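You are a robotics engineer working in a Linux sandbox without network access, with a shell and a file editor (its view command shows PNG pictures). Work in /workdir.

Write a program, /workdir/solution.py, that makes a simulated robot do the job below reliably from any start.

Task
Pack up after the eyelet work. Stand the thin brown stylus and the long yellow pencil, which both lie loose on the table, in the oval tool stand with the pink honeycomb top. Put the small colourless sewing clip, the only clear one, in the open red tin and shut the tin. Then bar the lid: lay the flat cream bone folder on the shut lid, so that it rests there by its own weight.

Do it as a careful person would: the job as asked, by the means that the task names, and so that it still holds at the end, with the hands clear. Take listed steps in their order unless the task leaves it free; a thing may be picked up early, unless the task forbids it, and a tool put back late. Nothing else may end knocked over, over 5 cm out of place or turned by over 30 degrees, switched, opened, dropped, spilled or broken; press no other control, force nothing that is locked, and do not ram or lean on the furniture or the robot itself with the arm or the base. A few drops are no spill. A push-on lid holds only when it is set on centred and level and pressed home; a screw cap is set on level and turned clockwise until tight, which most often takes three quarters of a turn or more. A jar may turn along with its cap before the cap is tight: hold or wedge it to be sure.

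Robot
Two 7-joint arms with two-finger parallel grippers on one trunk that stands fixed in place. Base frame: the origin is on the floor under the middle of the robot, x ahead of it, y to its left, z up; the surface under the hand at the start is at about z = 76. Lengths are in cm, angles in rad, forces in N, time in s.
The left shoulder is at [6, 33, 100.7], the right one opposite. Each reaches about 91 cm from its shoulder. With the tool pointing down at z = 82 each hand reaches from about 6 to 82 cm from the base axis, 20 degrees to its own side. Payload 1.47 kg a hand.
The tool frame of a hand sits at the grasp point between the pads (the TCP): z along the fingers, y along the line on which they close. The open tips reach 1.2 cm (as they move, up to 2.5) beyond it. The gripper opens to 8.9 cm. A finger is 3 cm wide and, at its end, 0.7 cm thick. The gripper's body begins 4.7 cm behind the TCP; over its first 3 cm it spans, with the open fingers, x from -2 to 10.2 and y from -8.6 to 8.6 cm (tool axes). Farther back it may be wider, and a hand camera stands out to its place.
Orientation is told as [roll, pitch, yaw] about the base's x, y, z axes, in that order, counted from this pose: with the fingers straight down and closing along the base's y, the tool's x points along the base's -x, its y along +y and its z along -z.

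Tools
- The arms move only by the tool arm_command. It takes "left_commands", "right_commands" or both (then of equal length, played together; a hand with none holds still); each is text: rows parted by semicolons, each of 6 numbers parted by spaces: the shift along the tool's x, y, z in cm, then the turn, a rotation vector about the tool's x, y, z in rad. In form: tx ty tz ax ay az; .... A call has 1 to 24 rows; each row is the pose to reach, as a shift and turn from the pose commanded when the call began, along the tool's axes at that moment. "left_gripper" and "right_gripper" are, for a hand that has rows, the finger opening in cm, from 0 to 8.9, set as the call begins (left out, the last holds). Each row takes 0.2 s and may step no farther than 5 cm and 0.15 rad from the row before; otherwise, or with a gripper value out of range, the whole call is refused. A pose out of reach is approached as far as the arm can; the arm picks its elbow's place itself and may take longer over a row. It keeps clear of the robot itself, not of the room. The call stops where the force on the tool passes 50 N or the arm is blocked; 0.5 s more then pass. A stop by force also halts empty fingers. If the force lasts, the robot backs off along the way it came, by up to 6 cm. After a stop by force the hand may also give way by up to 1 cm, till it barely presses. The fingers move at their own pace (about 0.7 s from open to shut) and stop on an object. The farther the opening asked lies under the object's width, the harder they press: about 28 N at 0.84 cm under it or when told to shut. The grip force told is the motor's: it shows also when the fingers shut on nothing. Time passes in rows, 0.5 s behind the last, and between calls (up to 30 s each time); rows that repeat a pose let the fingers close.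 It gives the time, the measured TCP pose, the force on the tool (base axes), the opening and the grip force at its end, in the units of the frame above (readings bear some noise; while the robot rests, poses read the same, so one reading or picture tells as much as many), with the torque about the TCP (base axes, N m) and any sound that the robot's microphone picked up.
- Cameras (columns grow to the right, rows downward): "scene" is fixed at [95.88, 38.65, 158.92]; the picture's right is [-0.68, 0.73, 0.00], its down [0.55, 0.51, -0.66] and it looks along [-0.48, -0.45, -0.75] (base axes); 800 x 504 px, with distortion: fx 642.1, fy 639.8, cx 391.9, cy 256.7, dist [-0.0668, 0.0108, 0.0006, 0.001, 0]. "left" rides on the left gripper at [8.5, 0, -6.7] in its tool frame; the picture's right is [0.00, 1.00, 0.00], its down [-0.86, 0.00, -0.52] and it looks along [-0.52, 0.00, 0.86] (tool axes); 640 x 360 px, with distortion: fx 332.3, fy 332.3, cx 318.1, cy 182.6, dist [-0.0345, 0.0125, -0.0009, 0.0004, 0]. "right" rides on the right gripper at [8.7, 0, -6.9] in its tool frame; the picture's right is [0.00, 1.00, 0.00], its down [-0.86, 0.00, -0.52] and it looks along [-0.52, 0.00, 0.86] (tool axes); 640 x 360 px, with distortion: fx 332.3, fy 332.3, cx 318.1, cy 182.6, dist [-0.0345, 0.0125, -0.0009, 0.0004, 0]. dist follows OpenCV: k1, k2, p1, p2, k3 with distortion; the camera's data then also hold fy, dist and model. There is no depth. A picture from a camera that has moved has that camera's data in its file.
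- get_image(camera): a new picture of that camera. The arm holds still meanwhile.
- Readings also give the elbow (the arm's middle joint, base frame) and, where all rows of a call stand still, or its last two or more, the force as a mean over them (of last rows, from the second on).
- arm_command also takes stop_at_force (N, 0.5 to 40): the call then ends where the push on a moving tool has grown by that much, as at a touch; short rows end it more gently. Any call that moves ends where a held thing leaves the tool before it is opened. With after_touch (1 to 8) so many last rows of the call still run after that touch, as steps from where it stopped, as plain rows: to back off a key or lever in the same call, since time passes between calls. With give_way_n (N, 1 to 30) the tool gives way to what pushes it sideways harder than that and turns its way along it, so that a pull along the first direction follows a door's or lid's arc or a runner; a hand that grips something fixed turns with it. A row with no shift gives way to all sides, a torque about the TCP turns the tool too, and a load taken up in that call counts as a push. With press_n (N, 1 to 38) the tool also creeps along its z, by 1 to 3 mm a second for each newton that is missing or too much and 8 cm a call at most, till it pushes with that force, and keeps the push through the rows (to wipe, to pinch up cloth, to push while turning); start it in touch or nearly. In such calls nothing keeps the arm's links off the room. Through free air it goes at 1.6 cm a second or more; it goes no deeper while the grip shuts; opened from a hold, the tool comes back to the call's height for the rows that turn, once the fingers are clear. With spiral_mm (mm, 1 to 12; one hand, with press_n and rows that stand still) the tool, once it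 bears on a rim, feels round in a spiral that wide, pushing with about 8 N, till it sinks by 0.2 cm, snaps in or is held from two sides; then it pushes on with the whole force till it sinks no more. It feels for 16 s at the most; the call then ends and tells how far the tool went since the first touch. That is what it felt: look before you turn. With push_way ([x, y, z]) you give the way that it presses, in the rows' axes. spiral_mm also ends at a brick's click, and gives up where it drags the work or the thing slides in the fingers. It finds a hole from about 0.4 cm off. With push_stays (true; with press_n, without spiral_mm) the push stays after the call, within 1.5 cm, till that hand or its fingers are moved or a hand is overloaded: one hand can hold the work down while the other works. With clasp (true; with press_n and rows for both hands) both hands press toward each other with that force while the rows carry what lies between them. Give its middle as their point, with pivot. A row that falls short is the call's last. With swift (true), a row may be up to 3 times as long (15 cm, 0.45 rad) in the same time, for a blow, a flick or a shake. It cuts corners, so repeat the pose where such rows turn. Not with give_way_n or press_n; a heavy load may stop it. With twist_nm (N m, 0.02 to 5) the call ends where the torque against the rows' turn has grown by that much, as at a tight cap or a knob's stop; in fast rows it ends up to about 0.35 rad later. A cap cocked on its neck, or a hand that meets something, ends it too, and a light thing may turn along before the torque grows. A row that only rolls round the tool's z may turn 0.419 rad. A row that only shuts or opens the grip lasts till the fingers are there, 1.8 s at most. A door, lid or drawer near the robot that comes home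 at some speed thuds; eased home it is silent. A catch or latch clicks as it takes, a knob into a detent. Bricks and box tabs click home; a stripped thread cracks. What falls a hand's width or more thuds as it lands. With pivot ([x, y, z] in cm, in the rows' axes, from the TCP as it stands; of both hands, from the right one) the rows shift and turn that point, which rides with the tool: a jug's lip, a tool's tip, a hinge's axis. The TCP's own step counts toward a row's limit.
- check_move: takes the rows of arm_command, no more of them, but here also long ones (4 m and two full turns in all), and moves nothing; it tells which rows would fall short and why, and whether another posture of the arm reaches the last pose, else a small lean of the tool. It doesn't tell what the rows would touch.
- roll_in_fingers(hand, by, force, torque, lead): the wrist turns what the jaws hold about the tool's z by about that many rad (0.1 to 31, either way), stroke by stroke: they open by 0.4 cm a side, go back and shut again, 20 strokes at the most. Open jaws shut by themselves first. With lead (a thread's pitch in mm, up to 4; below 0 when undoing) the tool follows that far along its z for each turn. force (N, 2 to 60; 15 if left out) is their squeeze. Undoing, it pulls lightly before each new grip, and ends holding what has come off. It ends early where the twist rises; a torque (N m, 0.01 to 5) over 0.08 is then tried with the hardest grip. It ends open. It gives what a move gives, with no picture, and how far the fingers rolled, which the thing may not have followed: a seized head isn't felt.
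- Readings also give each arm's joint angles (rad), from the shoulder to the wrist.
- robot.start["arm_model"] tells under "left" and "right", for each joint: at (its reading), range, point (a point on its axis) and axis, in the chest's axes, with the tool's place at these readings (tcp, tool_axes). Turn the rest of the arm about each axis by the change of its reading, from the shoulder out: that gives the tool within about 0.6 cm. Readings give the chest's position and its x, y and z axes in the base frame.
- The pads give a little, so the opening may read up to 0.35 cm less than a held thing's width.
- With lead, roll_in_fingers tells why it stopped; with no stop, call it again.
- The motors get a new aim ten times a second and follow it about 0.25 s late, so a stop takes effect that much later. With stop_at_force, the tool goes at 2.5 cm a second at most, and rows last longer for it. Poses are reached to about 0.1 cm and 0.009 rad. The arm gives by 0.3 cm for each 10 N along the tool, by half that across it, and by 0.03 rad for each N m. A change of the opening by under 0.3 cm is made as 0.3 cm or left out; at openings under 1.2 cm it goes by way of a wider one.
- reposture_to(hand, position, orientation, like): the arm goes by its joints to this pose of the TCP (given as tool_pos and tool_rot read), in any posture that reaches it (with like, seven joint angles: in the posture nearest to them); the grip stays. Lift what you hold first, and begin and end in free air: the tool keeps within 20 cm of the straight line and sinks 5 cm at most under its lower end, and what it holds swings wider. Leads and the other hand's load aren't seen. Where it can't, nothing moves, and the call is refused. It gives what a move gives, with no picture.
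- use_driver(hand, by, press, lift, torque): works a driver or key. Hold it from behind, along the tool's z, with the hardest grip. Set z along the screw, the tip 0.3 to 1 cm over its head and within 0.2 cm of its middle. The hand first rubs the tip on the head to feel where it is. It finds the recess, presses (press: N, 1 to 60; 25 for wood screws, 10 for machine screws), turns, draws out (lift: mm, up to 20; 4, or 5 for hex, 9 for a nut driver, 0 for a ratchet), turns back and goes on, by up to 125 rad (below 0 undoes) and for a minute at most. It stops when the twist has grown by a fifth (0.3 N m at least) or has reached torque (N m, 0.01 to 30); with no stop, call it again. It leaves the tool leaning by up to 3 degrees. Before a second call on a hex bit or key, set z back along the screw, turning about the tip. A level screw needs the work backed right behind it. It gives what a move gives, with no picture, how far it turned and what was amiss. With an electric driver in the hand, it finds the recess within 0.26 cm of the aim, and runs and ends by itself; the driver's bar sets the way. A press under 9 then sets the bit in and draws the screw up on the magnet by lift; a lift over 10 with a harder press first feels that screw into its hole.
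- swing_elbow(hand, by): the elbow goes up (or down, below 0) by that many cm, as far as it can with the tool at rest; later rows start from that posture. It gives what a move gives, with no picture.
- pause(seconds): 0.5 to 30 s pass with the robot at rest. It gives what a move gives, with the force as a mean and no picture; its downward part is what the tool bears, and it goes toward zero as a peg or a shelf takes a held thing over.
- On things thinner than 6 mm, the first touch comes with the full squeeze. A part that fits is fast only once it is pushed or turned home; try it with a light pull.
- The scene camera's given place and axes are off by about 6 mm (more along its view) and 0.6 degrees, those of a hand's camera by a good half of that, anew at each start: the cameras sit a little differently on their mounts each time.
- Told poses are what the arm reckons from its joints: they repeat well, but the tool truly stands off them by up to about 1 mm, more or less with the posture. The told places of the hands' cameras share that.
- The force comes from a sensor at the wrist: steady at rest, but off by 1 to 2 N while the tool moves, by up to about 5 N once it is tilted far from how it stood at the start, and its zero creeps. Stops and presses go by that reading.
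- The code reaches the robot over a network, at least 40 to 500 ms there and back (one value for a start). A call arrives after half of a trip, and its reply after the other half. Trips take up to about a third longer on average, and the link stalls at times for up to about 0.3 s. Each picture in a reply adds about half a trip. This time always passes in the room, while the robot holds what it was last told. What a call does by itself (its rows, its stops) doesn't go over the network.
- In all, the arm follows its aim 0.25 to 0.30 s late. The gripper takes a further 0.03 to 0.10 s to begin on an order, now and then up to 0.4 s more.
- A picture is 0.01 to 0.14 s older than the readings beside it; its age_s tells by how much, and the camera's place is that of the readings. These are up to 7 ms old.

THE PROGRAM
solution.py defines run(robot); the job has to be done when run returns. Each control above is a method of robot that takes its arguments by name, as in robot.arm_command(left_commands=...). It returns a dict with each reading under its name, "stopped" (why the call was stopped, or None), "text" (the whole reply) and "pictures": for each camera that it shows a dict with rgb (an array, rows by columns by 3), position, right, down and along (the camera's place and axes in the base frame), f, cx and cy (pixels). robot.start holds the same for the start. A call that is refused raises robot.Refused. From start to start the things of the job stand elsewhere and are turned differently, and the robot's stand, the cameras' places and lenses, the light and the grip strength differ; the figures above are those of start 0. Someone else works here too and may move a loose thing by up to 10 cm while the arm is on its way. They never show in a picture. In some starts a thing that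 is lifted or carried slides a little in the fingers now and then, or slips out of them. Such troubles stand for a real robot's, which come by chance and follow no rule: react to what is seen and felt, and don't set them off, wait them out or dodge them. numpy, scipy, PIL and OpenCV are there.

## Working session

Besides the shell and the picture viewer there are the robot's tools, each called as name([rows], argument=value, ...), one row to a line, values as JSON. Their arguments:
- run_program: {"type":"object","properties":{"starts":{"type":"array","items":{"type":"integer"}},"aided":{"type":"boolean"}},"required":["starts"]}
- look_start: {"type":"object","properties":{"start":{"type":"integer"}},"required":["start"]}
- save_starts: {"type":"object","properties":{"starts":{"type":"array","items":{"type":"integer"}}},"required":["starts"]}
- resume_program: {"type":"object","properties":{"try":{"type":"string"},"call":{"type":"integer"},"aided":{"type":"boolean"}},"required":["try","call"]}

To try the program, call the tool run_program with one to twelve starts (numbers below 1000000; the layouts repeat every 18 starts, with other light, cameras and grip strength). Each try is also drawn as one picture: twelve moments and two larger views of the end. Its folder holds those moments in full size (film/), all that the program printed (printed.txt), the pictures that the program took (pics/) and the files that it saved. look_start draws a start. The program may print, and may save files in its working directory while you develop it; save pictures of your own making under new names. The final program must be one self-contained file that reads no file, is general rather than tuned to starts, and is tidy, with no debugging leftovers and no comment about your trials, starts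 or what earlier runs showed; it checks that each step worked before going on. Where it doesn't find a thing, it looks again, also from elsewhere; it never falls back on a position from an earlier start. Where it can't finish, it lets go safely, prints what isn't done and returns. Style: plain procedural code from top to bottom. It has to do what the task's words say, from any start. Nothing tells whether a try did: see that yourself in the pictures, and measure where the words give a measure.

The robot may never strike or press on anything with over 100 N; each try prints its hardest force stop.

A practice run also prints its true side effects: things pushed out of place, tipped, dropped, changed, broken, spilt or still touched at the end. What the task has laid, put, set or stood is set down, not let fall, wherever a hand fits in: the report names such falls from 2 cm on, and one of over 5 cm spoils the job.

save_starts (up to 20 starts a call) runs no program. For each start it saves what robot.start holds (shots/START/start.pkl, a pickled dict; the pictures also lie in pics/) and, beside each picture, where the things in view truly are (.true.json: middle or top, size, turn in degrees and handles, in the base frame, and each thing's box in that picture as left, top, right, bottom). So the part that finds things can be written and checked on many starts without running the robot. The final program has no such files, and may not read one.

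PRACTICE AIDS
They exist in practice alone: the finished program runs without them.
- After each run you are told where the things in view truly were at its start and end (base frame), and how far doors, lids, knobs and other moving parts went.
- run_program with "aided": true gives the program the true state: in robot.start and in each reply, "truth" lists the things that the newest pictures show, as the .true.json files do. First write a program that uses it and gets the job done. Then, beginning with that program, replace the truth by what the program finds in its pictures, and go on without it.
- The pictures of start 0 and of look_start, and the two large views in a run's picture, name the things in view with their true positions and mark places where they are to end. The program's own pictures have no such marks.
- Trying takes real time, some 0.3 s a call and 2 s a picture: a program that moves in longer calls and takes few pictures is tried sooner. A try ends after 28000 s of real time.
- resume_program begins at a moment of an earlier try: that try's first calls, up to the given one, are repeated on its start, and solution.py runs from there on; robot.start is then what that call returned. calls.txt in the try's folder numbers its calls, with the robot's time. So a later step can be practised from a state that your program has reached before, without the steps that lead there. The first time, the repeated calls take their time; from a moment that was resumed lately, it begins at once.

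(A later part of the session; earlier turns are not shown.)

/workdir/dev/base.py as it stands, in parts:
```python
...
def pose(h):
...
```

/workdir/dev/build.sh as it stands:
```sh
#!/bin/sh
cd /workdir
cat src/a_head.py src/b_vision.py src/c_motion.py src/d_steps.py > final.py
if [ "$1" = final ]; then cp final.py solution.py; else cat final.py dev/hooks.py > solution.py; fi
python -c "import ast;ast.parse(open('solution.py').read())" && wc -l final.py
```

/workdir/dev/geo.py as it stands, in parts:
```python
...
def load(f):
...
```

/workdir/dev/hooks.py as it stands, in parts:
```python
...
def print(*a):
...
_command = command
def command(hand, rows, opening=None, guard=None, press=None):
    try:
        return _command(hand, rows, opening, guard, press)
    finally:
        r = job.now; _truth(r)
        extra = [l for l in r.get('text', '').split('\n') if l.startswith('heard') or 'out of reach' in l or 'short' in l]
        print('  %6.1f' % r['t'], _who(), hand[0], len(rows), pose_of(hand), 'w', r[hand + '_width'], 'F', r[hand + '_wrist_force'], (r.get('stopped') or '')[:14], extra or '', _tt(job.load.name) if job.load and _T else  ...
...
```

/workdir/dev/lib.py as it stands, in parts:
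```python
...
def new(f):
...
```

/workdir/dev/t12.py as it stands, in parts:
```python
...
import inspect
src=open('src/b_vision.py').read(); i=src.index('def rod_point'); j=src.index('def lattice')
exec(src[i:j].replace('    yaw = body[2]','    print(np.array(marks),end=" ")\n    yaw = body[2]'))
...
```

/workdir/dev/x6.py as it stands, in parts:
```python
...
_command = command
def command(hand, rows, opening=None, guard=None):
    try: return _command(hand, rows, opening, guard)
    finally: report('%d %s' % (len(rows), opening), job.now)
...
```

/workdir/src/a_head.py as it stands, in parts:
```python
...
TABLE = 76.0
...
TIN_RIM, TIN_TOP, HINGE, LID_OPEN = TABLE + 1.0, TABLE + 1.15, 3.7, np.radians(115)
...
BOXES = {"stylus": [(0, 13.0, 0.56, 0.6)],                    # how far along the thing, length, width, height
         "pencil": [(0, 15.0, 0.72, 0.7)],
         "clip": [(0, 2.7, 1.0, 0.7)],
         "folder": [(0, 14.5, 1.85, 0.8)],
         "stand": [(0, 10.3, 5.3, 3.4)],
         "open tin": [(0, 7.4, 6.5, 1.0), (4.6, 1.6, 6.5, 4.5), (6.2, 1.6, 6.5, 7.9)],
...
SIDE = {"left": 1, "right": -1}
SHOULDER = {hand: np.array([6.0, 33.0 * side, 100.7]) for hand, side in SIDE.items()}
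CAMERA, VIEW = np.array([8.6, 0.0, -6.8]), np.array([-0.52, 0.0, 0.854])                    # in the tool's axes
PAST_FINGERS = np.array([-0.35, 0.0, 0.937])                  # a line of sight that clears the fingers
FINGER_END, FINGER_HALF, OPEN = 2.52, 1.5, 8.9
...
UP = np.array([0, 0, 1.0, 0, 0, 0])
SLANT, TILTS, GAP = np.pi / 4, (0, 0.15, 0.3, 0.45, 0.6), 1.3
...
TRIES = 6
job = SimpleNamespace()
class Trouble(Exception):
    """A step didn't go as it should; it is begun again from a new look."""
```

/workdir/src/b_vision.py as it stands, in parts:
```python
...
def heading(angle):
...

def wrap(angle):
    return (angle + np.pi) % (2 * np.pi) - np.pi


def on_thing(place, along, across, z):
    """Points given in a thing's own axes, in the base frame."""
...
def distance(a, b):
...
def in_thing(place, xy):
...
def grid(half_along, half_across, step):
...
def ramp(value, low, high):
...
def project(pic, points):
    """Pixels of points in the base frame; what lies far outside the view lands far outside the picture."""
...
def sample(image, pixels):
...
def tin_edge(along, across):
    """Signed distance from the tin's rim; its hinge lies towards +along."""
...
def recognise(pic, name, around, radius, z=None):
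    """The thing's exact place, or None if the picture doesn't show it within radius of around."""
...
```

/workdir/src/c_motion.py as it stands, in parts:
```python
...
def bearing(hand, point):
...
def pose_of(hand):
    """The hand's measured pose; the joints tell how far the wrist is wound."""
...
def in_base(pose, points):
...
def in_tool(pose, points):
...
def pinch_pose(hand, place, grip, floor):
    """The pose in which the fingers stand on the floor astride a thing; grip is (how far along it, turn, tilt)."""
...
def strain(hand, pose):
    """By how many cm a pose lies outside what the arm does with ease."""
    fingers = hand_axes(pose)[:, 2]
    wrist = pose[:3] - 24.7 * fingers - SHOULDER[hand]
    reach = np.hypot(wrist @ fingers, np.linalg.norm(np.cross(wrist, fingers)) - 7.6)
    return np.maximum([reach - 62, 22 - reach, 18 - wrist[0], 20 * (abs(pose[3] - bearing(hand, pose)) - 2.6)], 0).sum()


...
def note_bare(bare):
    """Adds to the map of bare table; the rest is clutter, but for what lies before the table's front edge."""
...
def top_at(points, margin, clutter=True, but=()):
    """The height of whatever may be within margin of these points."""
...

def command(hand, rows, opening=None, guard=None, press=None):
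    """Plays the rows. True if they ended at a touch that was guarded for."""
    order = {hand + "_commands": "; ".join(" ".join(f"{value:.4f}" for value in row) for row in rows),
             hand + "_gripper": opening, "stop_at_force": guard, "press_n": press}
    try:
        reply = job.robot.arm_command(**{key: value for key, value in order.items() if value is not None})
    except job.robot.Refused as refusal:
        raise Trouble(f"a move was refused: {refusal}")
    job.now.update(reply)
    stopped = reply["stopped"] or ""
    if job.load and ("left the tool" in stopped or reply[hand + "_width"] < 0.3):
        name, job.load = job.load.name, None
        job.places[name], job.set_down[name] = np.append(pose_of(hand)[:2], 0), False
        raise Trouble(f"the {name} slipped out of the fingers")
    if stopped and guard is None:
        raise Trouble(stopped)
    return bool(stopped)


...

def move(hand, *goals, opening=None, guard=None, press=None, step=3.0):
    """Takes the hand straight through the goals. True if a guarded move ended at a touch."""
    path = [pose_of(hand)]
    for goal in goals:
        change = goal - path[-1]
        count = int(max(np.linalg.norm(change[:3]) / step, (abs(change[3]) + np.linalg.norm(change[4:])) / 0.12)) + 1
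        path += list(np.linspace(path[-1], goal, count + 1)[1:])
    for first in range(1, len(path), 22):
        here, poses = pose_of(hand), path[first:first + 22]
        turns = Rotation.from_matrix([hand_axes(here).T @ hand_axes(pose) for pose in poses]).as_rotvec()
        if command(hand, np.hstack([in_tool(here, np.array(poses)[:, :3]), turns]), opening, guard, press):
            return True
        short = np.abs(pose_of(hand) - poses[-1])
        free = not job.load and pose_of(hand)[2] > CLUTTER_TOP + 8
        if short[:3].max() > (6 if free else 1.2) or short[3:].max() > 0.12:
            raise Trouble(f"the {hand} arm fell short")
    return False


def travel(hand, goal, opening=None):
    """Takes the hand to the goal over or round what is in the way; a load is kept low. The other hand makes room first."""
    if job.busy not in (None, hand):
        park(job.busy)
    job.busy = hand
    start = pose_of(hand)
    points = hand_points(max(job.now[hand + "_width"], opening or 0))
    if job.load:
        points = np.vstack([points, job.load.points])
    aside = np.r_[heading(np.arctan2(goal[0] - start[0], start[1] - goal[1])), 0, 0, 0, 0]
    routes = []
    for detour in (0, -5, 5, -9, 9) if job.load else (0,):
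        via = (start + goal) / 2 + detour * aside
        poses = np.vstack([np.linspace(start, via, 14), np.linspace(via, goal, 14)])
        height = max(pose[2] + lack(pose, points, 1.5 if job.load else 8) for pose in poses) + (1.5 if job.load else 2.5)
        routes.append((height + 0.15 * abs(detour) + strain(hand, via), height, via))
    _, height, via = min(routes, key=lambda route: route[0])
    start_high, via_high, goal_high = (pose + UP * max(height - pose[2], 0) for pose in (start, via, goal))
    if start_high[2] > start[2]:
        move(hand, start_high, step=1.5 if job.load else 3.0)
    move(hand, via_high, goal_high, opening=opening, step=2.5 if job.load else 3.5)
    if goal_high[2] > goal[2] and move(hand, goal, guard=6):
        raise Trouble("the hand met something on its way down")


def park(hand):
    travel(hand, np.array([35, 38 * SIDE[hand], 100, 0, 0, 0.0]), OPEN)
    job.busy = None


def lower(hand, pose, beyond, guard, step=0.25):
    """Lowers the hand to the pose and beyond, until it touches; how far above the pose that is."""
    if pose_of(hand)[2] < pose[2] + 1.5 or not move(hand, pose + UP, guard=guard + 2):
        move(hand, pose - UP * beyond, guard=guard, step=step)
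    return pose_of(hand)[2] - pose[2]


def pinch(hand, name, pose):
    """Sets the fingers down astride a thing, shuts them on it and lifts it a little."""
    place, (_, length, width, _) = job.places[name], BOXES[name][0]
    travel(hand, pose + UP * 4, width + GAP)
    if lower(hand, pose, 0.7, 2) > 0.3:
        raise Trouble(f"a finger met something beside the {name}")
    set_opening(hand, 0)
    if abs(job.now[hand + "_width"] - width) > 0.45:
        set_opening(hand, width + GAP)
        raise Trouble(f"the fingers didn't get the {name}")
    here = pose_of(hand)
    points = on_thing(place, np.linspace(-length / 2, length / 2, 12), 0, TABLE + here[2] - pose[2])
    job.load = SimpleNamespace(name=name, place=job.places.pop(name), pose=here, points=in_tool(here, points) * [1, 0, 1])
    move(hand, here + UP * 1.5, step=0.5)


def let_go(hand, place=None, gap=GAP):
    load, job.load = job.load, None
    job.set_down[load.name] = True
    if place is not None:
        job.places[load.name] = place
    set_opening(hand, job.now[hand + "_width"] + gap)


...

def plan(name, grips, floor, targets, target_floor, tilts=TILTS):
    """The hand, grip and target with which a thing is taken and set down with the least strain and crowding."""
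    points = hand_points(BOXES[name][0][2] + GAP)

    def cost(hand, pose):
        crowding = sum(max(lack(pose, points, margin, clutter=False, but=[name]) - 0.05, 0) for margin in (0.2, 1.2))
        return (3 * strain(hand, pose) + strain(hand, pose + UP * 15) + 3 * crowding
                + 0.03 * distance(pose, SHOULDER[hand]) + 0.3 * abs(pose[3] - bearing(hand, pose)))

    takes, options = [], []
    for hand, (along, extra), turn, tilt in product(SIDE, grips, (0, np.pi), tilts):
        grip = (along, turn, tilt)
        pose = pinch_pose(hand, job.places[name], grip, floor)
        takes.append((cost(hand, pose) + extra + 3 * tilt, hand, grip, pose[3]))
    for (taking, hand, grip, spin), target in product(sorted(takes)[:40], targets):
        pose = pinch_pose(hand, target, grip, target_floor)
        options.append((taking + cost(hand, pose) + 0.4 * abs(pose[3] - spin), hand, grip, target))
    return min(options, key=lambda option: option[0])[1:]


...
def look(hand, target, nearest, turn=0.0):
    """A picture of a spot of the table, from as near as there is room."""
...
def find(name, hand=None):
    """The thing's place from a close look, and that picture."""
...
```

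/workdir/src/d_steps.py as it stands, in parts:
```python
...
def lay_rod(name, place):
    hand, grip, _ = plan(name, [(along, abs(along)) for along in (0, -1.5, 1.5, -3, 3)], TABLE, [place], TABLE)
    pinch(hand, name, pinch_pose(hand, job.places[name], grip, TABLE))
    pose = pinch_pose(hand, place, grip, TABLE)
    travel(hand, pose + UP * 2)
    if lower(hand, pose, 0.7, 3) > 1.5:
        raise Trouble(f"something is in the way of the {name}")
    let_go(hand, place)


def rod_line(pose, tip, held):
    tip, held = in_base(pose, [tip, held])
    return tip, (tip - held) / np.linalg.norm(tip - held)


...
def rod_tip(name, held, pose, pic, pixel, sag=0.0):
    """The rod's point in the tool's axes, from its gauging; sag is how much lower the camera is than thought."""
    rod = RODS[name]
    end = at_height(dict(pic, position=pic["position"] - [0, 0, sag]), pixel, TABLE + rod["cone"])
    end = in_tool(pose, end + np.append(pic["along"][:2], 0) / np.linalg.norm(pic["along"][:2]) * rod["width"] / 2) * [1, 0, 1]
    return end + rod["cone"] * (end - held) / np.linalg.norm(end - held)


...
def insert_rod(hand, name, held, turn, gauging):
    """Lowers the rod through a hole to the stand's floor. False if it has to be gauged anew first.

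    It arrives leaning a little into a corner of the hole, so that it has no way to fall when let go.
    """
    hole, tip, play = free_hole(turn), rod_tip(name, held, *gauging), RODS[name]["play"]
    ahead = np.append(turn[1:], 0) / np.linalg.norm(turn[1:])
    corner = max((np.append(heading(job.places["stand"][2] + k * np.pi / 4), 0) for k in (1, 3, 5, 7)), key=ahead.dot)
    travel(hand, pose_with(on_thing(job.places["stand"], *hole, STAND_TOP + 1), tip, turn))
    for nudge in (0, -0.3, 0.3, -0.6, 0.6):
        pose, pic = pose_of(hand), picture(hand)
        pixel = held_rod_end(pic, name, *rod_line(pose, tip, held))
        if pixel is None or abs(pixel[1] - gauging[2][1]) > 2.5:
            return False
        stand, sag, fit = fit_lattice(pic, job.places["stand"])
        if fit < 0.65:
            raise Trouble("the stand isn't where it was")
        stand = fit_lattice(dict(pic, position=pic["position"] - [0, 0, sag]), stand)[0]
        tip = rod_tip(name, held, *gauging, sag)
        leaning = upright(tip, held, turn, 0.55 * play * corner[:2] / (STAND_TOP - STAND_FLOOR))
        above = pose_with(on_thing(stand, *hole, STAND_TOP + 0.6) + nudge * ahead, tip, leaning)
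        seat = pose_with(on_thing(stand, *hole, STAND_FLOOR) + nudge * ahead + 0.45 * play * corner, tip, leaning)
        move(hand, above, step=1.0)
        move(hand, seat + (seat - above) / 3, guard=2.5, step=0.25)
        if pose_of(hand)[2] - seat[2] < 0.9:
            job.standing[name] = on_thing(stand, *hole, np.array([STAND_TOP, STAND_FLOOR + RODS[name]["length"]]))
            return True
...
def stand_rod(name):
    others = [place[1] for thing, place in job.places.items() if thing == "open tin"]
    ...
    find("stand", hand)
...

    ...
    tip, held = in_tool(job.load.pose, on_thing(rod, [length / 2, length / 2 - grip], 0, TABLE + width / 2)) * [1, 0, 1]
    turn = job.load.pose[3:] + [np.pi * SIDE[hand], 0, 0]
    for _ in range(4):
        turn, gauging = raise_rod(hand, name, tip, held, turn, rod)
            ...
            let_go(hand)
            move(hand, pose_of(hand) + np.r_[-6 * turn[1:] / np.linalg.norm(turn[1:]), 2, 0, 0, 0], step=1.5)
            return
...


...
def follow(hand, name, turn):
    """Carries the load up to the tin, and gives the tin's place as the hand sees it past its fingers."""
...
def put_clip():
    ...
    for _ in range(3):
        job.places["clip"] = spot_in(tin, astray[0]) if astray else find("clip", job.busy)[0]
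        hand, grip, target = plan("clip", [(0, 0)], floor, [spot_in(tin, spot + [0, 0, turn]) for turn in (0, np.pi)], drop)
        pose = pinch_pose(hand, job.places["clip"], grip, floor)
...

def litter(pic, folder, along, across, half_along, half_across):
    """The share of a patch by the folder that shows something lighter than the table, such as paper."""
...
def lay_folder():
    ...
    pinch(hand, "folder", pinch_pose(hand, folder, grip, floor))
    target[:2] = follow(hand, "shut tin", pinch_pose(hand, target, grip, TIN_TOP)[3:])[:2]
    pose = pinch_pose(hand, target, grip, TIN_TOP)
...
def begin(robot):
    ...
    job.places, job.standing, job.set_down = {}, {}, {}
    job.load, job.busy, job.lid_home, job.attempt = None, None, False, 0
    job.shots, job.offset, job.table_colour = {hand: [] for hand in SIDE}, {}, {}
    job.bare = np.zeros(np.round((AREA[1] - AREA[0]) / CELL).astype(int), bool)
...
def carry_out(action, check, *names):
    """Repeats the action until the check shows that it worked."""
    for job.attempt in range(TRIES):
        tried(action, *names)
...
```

```bash
cd /workdir; cp -r src src_old31; python - <<'E'
import re
def sub(f, a, b):
    s=open(f).read(); assert s.count(a)==1,(f,a,s.count(a)); open(f,'w').write(s.replace(a,b))
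H,M,S='src/a_head.py','src/c_motion.py','src/d_steps.py'
sub(H,'''SHOULDER = {hand: np.array([6.0, 33.0 * side, 100.7]) for hand, side in SIDE.items()}
''','''SHOULDER = {hand: np.array([6.0, 33.0 * side, 100.7]) for hand, side in SIDE.items()}
PARKED = {hand: np.array([35.0, 38.0 * side, 100, 0, 0, 0]) for hand, side in SIDE.items()}
''')
sub(M,'''    """By how many cm a pose lies outside what the arm does with ease."""''','''    """By how many cm a pose lies outside what the arm does with ease; places at which it has failed count as well."""''')
sub(M,'''    return np.maximum([reach - 62, 22 - reach, 18 - wrist[0], 20 * (abs(pose[3] - bearing(hand, pose)) - 2.6)], 0).sum()
''','''    to_other = distance(pose, PARKED["left" if hand == "right" else "right"])
    beyond = [reach - 62, 22 - reach, 18 - wrist[0], 24 - to_other, 20 * (abs(pose[3] - bearing(hand, pose)) - 2.6)]
    return np.maximum(beyond, 0).sum() + sum(np.exp(-distance(pose, spot) / 4) for spot in job.failed[hand])
''')
sub(M,'''def command(hand, rows, opening=None, guard=None, press=None):''','''def command(hand, rows, opening=None, guard=None):''')
sub(M,''', "stop_at_force": guard, "press_n": press}''',''', "stop_at_force": guard}''')
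sub(M,'''def move(hand, *goals, opening=None, guard=None, press=None, step=3.0):''','''def move(hand, *goals, opening=None, guard=None, step=3.0):''')
sub(M,''', turns]), opening, guard, press):''',''', turns]), opening, guard):''')
sub(M,'''            raise Trouble(f"the {hand} arm fell short")''','''            job.failed[hand].append(pose_of(hand))
            raise Trouble(f"the {hand} arm fell short")''')
sub(M,'''0.15 * abs(detour) + strain(hand, via)''','''0.15 * abs(detour) + 4 * strain(hand, via)''')
sub(M,'''    travel(hand, np.array([35, 38 * SIDE[hand], 100, 0, 0, 0.0]), OPEN)''','''    travel(hand, PARKED[hand], OPEN)''')
sub(M,'''def lower(hand, pose, beyond, guard, step=0.25):''','''def lower(hand, pose, beyond, guard):''')
sub(M,'''guard=guard, step=step)
    return pose_of''','''guard=guard, step=0.25)
    return pose_of''')
s=open(M).read(); i=s.index('def pinch(hand, name, pose):'); j=s.index('def let_go(')
s=s[:i]+'''def pinch(hand, name, pose, draw=(0, 0)):
    """Sets the fingers down astride a thing, shuts them on it, lifts it a little and draws it that far aside."""
    place, (_, length, width, _) = job.places[name], BOXES[name][0]
    travel(hand, pose + UP * 4, width + GAP)
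    if lower(hand, pose, 0.7, 2) > 0.3:
        job.failed[hand].append(pose)
        raise Trouble(f"a finger met something beside the {name}")
    here = pose_of(hand)
    points = on_thing(place, np.linspace(-length / 2, length / 2, 12), 0, TABLE + here[2] - pose[2])
    job.load = SimpleNamespace(name=name, place=job.places.pop(name), pose=here, points=in_tool(here, points) * [1, 0, 1])
    move(hand, here, here + UP * 0.6, here + np.r_[draw, 1.5, 0, 0, 0], opening=0, step=0.7)
    if abs(job.now[hand + "_width"] - width) > 0.45:
        job.failed[hand].append(pose)
        raise Trouble(f"the fingers didn't get the {name} squarely")


'''+s[j:]
open(M,'w').write(s)
sub(M,'''        raise Trouble(f"the {name} slipped out of the fingers")''','''        raise Trouble(f"the fingers have lost the {name}")''')
sub(M,'''def plan(name, grips, floor, targets, target_floor, tilts=TILTS):
    """The hand, grip and target with which a thing is taken and set down with the least strain and crowding."""''','''def plan(name, alongs, floor, targets, target_floor, hindrance=lambda pose: 0):
    """The hand, grip and target with which a thing is taken and set down with the least strain and crowding."""''')
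sub(M,'''    for hand, (along, extra), turn, tilt in product(SIDE, grips, (0, np.pi), tilts):''','''    for hand, along, turn, tilt in product(SIDE, alongs, (0, np.pi), TILTS):''')
sub(M,'''cost(hand, pose) + extra + 3 * tilt''','''cost(hand, pose) + hindrance(pose) + 0.8 * abs(along) + 3 * tilt''')
sub(S,'''plan(name, [(along, abs(along)) for along in (0, -1.5, 1.5, -3, 3)], TABLE''','''plan(name, (0, -1.5, 1.5, -3, 3), TABLE''')
sub(S,'''plan("clip", [(0, 0)], floor''','''plan("clip", [0], floor''')
s=open(S).read(); i=s.index('def litter('); j=s.index('    target[:2] = follow(hand, "shut tin"')
s=s[:i]+'''def litter(pic, points):
    """How much these points of the table look lighter than the table, as paper does."""
    return ramp(sample(pic["light"], project(pic, points * [1, 1, 0] + [0, 0, TABLE + 0.3])), 0.3, 0.5)


def litter_under(pic, pose):
    """The share of the fingertips' outer parts, and of a margin round them, that would come down on litter."""
    x, y = grid(1.9, 0.4, 0.1)
    y = y + (BOXES["folder"][0][2] + GAP) / 2 + 0.8
    points = in_base(pose, [np.stack([x, side * y, np.full_like(x, FINGER_END)], -1) for side in (-1, 1)])
    return np.mean(litter(pic, points) * ramp(points[..., 2] - points[..., 2].min(), 1.0, 0.3))


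def way_out(pic, folder):
    """The shift along its length that takes the folder off papers under one of its ends, if there is room for it."""
    a, b = grid(0.5, 1.0, 0.1)
    behind, ahead = (litter(pic, on_thing(folder, end + a, b, 0)).mean() for end in (-8.3, 8.3))
    shift = 4 * round(behind - ahead)
    free = top_at(on_thing(folder, np.linspace(0, 3 * shift, 12), 0, 0), 2, clutter=False, but=["folder"]).max() <= TABLE
    return free * shift * heading(folder[2])


def lay_folder():
    tin = job.places["shut tin"]
    folder, pic = find("folder")
    targets = [np.append(tin[:2], tin[2] + turn) for turn in np.arange(0, 2 * np.pi, np.pi / 4)]
    floor = TIN_TOP if tin_edge(*in_thing(tin, folder)) < 0 else TABLE + 0.2
    hand, grip, target = plan("folder", np.arange(-4, 4.1, 0.5), floor, targets, TIN_TOP, lambda pose: 60 * litter_under(pic, pose))
    pinch(hand, "folder", pinch_pose(hand, folder, grip, floor), way_out(pic, folder))
'''+s[j:]
open(S,'w').write(s)
sub(S,'''    job.load, job.busy, job.lid_home, job.attempt = None, None, False, 0
    job.shots, job.offset, job.table_colour = {hand: [] for hand in SIDE}, {}, {}''','''    job.load, job.busy, job.lid_home = None, None, False
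    job.shots, job.failed = {hand: [] for hand in SIDE}, {hand: [] for hand in SIDE}
    job.offset, job.table_colour = {}, {}''')
sub(S,'for job.attempt in range(TRIES):','for _ in range(TRIES):')
sub(S,'''    """The rod's point in the tool's axes, from its gauging; sag is how much lower the camera is than thought."""''','''    """The rod's point in the tool's axes, from its gauging; sag is how much lower the camera is than thought.

    Unless the picture clearly shows otherwise, the rod is held on the line on which it was taken.
    """''')
sub(S,'''    return end + rod["cone"] * (end - held) / np.linalg.norm(end - held)
''','''    on_line = held + job.load.line * (job.load.line @ (end - held))
    end = on_line if np.linalg.norm(end - on_line) < 0.3 else end
    return end + rod["cone"] * unit(end - held)
''')
sub(S,'''        tip = rod_tip(name, held, *gauging, sag)''','''        tip = rod_tip(name, held, *gauging, 0.6 * sag)''')
sub(S,'''    turn = job.load.pose[3:] + [np.pi * SIDE[hand], 0, 0]
''','''    job.load.line, turn = unit(tip - held), job.load.pose[3:] + [np.pi * SIDE[hand], 0, 0]
''')
sub(S,'''    return tip, (tip - held) / np.linalg.norm(tip - held)''','''    return tip, unit(tip - held)''')
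sub(S,'''np.append(pic["along"][:2], 0) / np.linalg.norm(pic["along"][:2]) * rod["width"] / 2''','''unit(pic["along"] * [1, 1, 0]) * rod["width"] / 2''')
sub(S,'''    ahead = np.append(turn[1:], 0) / np.linalg.norm(turn[1:])''','''    ahead = np.append(unit(turn[1:]), 0)''')
sub(S,'''np.r_[-6 * turn[1:] / np.linalg.norm(turn[1:]), 2, 0, 0, 0]''','''np.r_[-6 * unit(turn[1:]), 2, 0, 0, 0]''')
sub('src/b_vision.py','''def wrap(angle):''','''def unit(vector):
    return vector / np.linalg.norm(vector)


def wrap(angle):''')
sub('dev/hooks.py','def command(hand, rows, opening=None, guard=None, press=None):','def command(hand, rows, opening=None, guard=None):')
sub('dev/hooks.py','_command(hand, rows, opening, guard, press)','_command(hand, rows, opening, guard)')
E
cat > dev/t33.py <<'E'
exec(open('dev/lib.py').read())
job.failed={'left':[],'right':[]}
for f in sorted(glob.glob('runs/0[23][21]_start*/p*lay_folder*find-look.pkl')):
    pic=new(f); d=pic['d']; T=pic['T'].get('bone folder')
    if not T: continue
    p=recognise(pic,'folder',np.array(T['centre']),11)
    if p is None: print(f,None); continue
    job.places=dict(d['places'],folder=p); job.standing=d['standing']; job.bare=d['bare'].copy(); note_bare(job.bare)
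    tin=job.places['shut tin']
    targets = [np.append(tin[:2], tin[2] + turn) for turn in np.arange(0, 2 * np.pi, np.pi / 4)]
    t0=time.time()
    hand,grip,target=plan("folder", np.arange(-4, 4.1, 0.5), TABLE+0.2, targets, TIN_TOP, lambda pose: 60 * litter_under(pic, pose))
    print(f[5:21],p,hand,np.array(grip),'%.2f'%(60*litter_under(pic,pinch_pose(hand,p,grip,TABLE+0.2))),way_out(pic,p),'%.1fs'%(time.time()-t0))
E
python dev/t33.py
```

```text
022_start100/p24 [ 83.56 -11.15   0.11] right [2.  0.  0.6] 1.19 [-3.98 -0.43] 0.9s
022_start100/p26 [ 81.39 -11.38   0.11] right [-4.   0.   0.3] 3.18 [-3.98 -0.42] 0.9s
022_start100/p28 [77.02 -5.26  3.36] right [-2.    3.14  0.45] 0.00 [-0. -0.] 0.8s
022_start100/p29 [77.23 -5.21  0.22] right [2.   0.   0.45] 0.00 [0. 0.] 0.8s
022_start100/p31 [72.43  8.12  3.41] left [1.   3.14 0.15] 0.00 [-0. -0.] 0.9s
022_start101/p24 [ 73.4  -16.11   3.25] right [-3.    3.14  0.45] 0.00 [-3.98 -0.44] 0.9s
022_start101/p26 [ 73.31 -16.13   3.24] right [-3.    3.14  0.3 ] 0.26 [-3.98 -0.38] 0.8s
022_start101/p28 [45.95  6.76  3.41] left [2.5  3.14 0.  ] 0.00 [-0. -0.] 0.9s
022_start102/p27 [ 83.5  -25.94   0.11] right [2.5 0.  0.6] 0.00 [-3.98 -0.43] 0.9s
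022_start103/p24 [ 83.44 -26.27   3.24] right [-2.5   3.14  0.6 ] 0.15 [-3.98 -0.41] 0.9s
022_start104/p24 [ 68.42 -26.07   3.24] right [-2.5   3.14  0.45] 0.34 [-3.98 -0.4 ] 0.9s
022_start104/p25 [ 68.33 -26.07   3.24] right [-3.    3.14  0.45] 0.00 [-3.98 -0.41] 0.8s
022_start105/p24 [ 78.47 -26.11   0.1 ] right [2.5  0.   0.45] 0.00 [-3.98 -0.42] 0.9s
022_start106/p24 [ 73.46 -16.11   0.11] right [2.5  0.   0.45] 0.00 [-3.98 -0.43] 0.8s
022_start106/p26 [ 73.07 -16.07   3.25] right [-3.    3.14  0.45] 0.00 [-3.97 -0.45] 0.8s
022_start106/p27 [ 73.07 -16.09   3.25] right [-3.    3.14  0.45] 0.00 [-3.97 -0.45] 0.8s
022_start107/p29 [ 68.53 -26.16   0.11] right [2.5  0.   0.45] 0.04 [-3.98 -0.42] 0.8s
022_start107/p30 [ 68.51 -26.16   0.11] right [2.5  0.   0.45] 0.00 [-3.98 -0.43] 0.8s
022_start108/p27 [ 78.34 -16.08   3.24] right [-3.    3.14  0.45] 0.00 [-3.98 -0.39] 0.8s
022_start109/p24 [ 68.33 -11.06   3.25] left [-2.5   3.14  0.6 ] 0.00 [-3.98 -0.44] 0.8s
022_start109/p26 [68.2  -9.62  3.34] right [-0.5   3.14  0.45] 0.12 [-0. -0.] 0.9s
022_start109/p28 [67.93 -8.47  3.56] right [0.   3.14 0.3 ] 0.15 [-0. -0.] 0.8s
022_start111/p24 [ 68.38 -26.12   3.25] right [-3.    3.14  0.45] 0.00 [-3.97 -0.45] 0.8s
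022_start111/p25 [ 68.39 -26.12   3.25] right [-3.    3.14  0.45] 0.00 [-3.98 -0.43] 0.8s
022_start113/p24 [78.38 -6.25  3.25] right [-2.5   3.14  0.6 ] 0.09 [-3.98 -0.42] 0.9s
031_start120/p24 [ 83.4  -25.95   3.25] right [-2.5   3.14  0.6 ] 0.00 [-3.98 -0.43] 0.8s
031_start120/p25 [ 79.97 -26.42   0.11] right [-1.5   0.    0.45] 0.43 [0. 0.] 0.8s
031_start120/p27 [66.21 -0.42  2.67] left [0.   3.14 0.15] 0.00 [-0.  0.] 0.9s
031_start120/p28 [66.53  0.09  2.66] left [0.   3.14 0.15] 0.00 [-0.  0.] 0.8s
031_start121/p24 [ 83.46 -26.05   3.25] right [-2.5   3.14  0.6 ] 0.11 [-3.98 -0.43] 0.8s
031_start121/p25 [ 79.71 -26.47   3.25] right [4.   3.14 0.45] 1.26 [-0. -0.] 0.9s
031_start121/p27 [ 80.18 -26.84   0.21] right [-4.   0.   0.6] 3.41 [0. 0.] 0.8s
031_start121/p28 [ 79.94 -26.9    3.35] right [4.   3.14 0.6 ] 1.43 [-0. -0.] 0.8s
031_start121/p30 [70.02 -4.82  3.99] right [0.   3.14 0.15] 0.00 [-0. -0.] 0.8s
031_start121/p31 [69.97 -4.83  4.  ] right [0.   3.14 0.15] 0.00 [-0. -0.] 0.8s
031_start123/p24 [ 78.32 -26.23   3.25] right [-3.    3.14  0.45] 0.00 [-3.98 -0.44] 0.8s
031_start123/p25 [ 74.49 -26.66   3.25] right [3.   3.14 0.  ] 0.25 [-0. -0.] 0.8s
031_start124/p24 [ 73.43 -16.23   3.24] right [-3.    3.14  0.3 ] 0.40 [-3.98 -0.4 ] 0.8s
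031_start124/p25 [ 69.74 -16.56   3.25] right [2.5  3.14 0.  ] 0.30 [-0. -0.] 0.8s
031_start124/p27 [66.59 -5.68  2.98] right [0.   3.14 0.  ] 1.95 [-0.  0.] 0.8s
031_start124/p28 [66.56 -5.68  2.98] right [0.   3.14 0.  ] 1.82 [-0.  0.] 0.8s
031_start124/p30 [56.69  4.02  4.3 ] right [0.   3.14 0.  ] 0.00 [-0. -0.] 0.8s
031_start124/p31 [56.73  4.06  4.3 ] right [0.   3.14 0.  ] 0.00 [-0. -0.] 0.9s
031_start125/p24 [ 68.27 -26.12   3.24] right [-3.    3.14  0.45] 0.00 [-3.98 -0.39] 0.8s
031_start125/p25 [ 68.27 -26.09   3.24] right [-3.    3.14  0.45] 0.00 [-3.98 -0.39] 0.9s
031_start125/p26 [ 64.56 -26.45   3.24] right [3.   3.14 0.  ] 0.31 [-0. -0.] 0.8s
031_start126/p24 [ 78.28 -16.29   3.24] right [-2.5   3.14  0.45] 0.34 [-3.98 -0.39] 0.8s
031_start126/p25 [ 74.43 -16.63   3.24] right [2.   3.14 0.3 ] 0.14 [-0. -0.] 0.8s
031_start127/p26 [ 68.37 -11.08   3.24] left [-2.5   3.14  0.6 ] 0.07 [-3.98 -0.41] 0.8s
031_start127/p27 [ 64.73 -11.44   3.25] right [2.5  3.14 0.  ] 0.20 [-0. -0.] 1.0s
031_start128/p29 [ 73.39 -11.03   3.25] right [-3.    3.14  0.45] 0.00 [-3.98 -0.43] 1.2s
031_start128/p30 [ 69.84 -11.43   0.12] right [-1.5   0.    0.45] 0.21 [0. 0.] 0.8s
031_start128/p32 [ 69.71 -11.21   0.12] right [-2.  0.  0.] 0.34 [0. 0.] 0.9s
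031_start128/p34 [ 69.63 -10.83   0.14] right [-0.5  0.   0. ] 0.30 [0. 0.] 0.8s
031_start128/p36 [41.49 21.28  4.4 ] left [0. 0. 0.] 0.00 [-0. -0.] 0.9s
031_start128/p37 [41.75 21.71  1.26] left [0.   3.14 0.  ] 0.00 [0. 0.] 1.0s
031_start131/p24 [78.3  -6.21  3.25] right [-2.5   3.14  0.6 ] 0.00 [-3.98 -0.41] 0.8s
031_start131/p25 [74.5  -6.55  3.25] right [1.5  3.14 0.45] 0.15 [-0. -0.] 0.9s
031_start131/p27 [74.54 -6.55  3.26] left [1.5  3.14 0.6 ] 0.03 [-0. -0.] 0.8s
031_start131/p29 [74.56 -6.53  3.25] right [1.5  3.14 0.45] 0.12 [-0. -0.] 0.8s
031_start131/p31 [74.59 -6.61  3.25] left [2.   3.14 0.6 ] 0.00 [-0. -0.] 0.9s
031_start136/p24 [ 83.48 -11.12   0.11] right [-4.    0.    0.45] 1.75 [-3.98 -0.44] 0.8s
031_start136/p25 [ 79.73 -11.66   3.26] right [2.5  3.14 0.3 ] 0.79 [-0. -0.] 0.9s
031_start137/p24 [ 73.44 -15.91   3.25] right [-2.5   3.14  0.45] 0.34 [-3.98 -0.45] 0.8s
031_start137/p25 [ 69.63 -16.41   3.27] right [2.5  3.14 0.  ] 0.69 [-0. -0.] 0.8s
```

```bash
cd /workdir; python - <<'E'
S='src/d_steps.py'
s=open(S).read(); i=s.index('def way_out('); j=s.index('    target[:2] = follow(hand, "shut tin"')
s=s[:i]+'''def way_out(pic, folder):
    """The way along its length (1 or -1) that takes the folder off papers under one end; 0 for no need or no room."""
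    a, b = grid(0.5, 1.0, 0.1)
    behind, ahead = (litter(pic, on_thing(folder, end + a, b, 0)).mean() for end in (-8.3, 8.3))
    way = round(behind - ahead)
    return way * (top_at(on_thing(folder, way * np.arange(12), 0, 0), 2, clutter=False, but=["folder"]).max() <= TABLE)


def lay_folder():
    tin = job.places["shut tin"]
    folder, pic = find("folder")
    way = way_out(pic, folder)
    alongs = way * np.array([3.5, 4]) if way else np.arange(-4, 4.1, 0.5)
    targets = [np.append(tin[:2], tin[2] + turn) for turn in np.arange(0, 2 * np.pi, np.pi / 4)]
    floor = TIN_TOP if tin_edge(*in_thing(tin, folder)) < 0 else TABLE + 0.2
    hand, grip, target = plan("folder", alongs, floor, targets, TIN_TOP, lambda pose: 60 * litter_under(pic, pose))
    pinch(hand, "folder", pinch_pose(hand, folder, grip, floor), 4 * way * heading(folder[2]))
'''+s[j:]
open(S,'w').write(s)
s=open('dev/t33.py').read().replace("np.arange(-4, 4.1, 0.5)","way_out(pic,p)*np.array([3.5,4])").replace("    tin=job","    if not way_out(pic,p): continue\n    tin=job")
open('dev/t33.py','w').write(s)
E
python dev/t33.py
```

```text
022_start100/p24 [ 83.56 -11.15   0.11] right [-4.    0.    0.45] 2.19 -1 0.4s
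022_start100/p26 [ 81.39 -11.38   0.11] right [-4.   0.   0.3] 3.18 -1 0.4s
022_start101/p24 [ 73.4  -16.11   3.25] right [4.   3.14 0.45] 1.10 1 0.4s
022_start101/p26 [ 73.31 -16.13   3.24] right [3.5  3.14 0.45] 11.88 1 0.5s
022_start102/p27 [ 83.5  -25.94   0.11] right [-4.    0.    0.45] 1.76 -1 0.5s
022_start103/p24 [ 83.44 -26.27   3.24] right [3.5  3.14 0.45] 2.40 1 0.5s
022_start104/p24 [ 68.42 -26.07   3.24] right [4.   3.14 0.3 ] 2.73 1 0.4s
022_start104/p25 [ 68.33 -26.07   3.24] right [4.   3.14 0.3 ] 2.84 1 0.5s
022_start105/p24 [ 78.47 -26.11   0.1 ] right [-4.    0.    0.45] 1.71 -1 0.4s
022_start106/p24 [ 73.46 -16.11   0.11] right [-4.    0.    0.45] 1.63 -1 0.4s
022_start106/p26 [ 73.07 -16.07   3.25] right [4.   3.14 0.45] 2.36 1 0.4s
022_start106/p27 [ 73.07 -16.09   3.25] right [4.   3.14 0.45] 2.40 1 0.4s
022_start107/p29 [ 68.53 -26.16   0.11] right [-4.   0.   0.6] 1.16 -1 0.4s
022_start107/p30 [ 68.51 -26.16   0.11] right [-4.   0.   0.6] 1.25 -1 0.4s
022_start108/p27 [ 78.34 -16.08   3.24] right [4.   3.14 0.45] 1.20 1 0.5s
022_start109/p24 [ 68.33 -11.06   3.25] left [4.   3.14 0.45] 1.13 1 0.5s
022_start111/p24 [ 68.38 -26.12   3.25] right [4.   3.14 0.45] 1.14 1 0.4s
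022_start111/p25 [ 68.39 -26.12   3.25] right [4.   3.14 0.45] 1.25 1 0.5s
022_start113/p24 [78.38 -6.25  3.25] left [4.   3.14 0.6 ] 0.87 1 0.4s
031_start120/p24 [ 83.4  -25.95   3.25] right [4.   3.14 0.45] 1.19 1 0.5s
031_start121/p24 [ 83.46 -26.05   3.25] right [4.   3.14 0.45] 1.06 1 0.6s
031_start123/p24 [ 78.32 -26.23   3.25] right [4.   3.14 0.45] 1.37 1 0.6s
031_start124/p24 [ 73.43 -16.23   3.24] right [4.   3.14 0.45] 0.82 1 0.4s
031_start125/p24 [ 68.27 -26.12   3.24] right [4.   3.14 0.45] 1.15 1 0.4s
031_start125/p25 [ 68.27 -26.09   3.24] right [4.   3.14 0.45] 1.09 1 0.4s
031_start126/p24 [ 78.28 -16.29   3.24] right [4.   3.14 0.45] 1.34 1 0.6s
031_start127/p26 [ 68.37 -11.08   3.24] left [4.   3.14 0.45] 1.07 1 0.6s
031_start128/p29 [ 73.39 -11.03   3.25] left [4.   3.14 0.6 ] 0.75 1 0.6s
031_start131/p24 [78.3  -6.21  3.25] right [4.   3.14 0.45] 1.33 1 0.4s
031_start136/p24 [ 83.48 -11.12   0.11] right [-4.    0.    0.45] 1.75 -1 0.5s
031_start137/p24 [ 73.44 -15.91   3.25] right [4.   3.14 0.45] 1.12 1 0.4s
```

```bash
cd /workdir; sed -i 's/lambda pose: 60 \* litter_under/lambda pose: 25 * litter_under/' src/d_steps.py; sed -i 's/60 \* litter/25 * litter/; s/60\*litter/25*litter/' dev/t33.py; python dev/t33.py | awk '{print $5,$6,$7,$8,$9,$10}' | tr '\n' ';'; dev/build.sh
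```

```text
0.11] right [-4. 0. 0.45] 0.91;0.11] right [-4. 0. 0.3] 1.33;3.25] right [4. 3.14 0.45] 0.46;3.24] right [3.5 3.14 0.45] 4.95;0.11] right [-4. 0. 0.45] 0.73;3.24] right [3.5 3.14 0.45] 1.00;3.24] right [4. 3.14 0.3 ];3.24] right [4. 3.14 0.3 ];0.1 ] right [-4. 0. 0.45];0.11] right [-4. 0. 0.45] 0.68;3.25] right [4. 3.14 0.45] 0.98;3.25] right [4. 3.14 0.45] 1.00;0.11] right [-4. 0. 0.45] 0.68;0.11] right [-4. 0. 0.45] 0.71;3.24] right [4. 3.14 0.45] 0.50;3.25] left [4. 3.14 0.45] 0.47;3.25] right [4. 3.14 0.45] 0.47;3.25] right [4. 3.14 0.45] 0.52;left [4. 3.14 0.6 ] 0.36;3.25] right [4. 3.14 0.45] 0.50;3.25] right [4. 3.14 0.45] 0.44;3.25] right [4. 3.14 0.45] 0.57;3.24] right [4. 3.14 0.45] 0.34;3.24] right [4. 3.14 0.45] 0.48;3.24] right [4. 3.14 0.45] 0.45;3.24] right [4. 3.14 0.45] 0.56;3.24] left [4. 3.14 0.45] 0.45;3.25] right [4. 3.14 0.45] 0.49;right [4. 3.14 0.45] 0.56 1;0.11] right [-4. 0. 0.45] 0.73;3.25] right [4. 3.14 0.45] 0.47;1219 final.py
```

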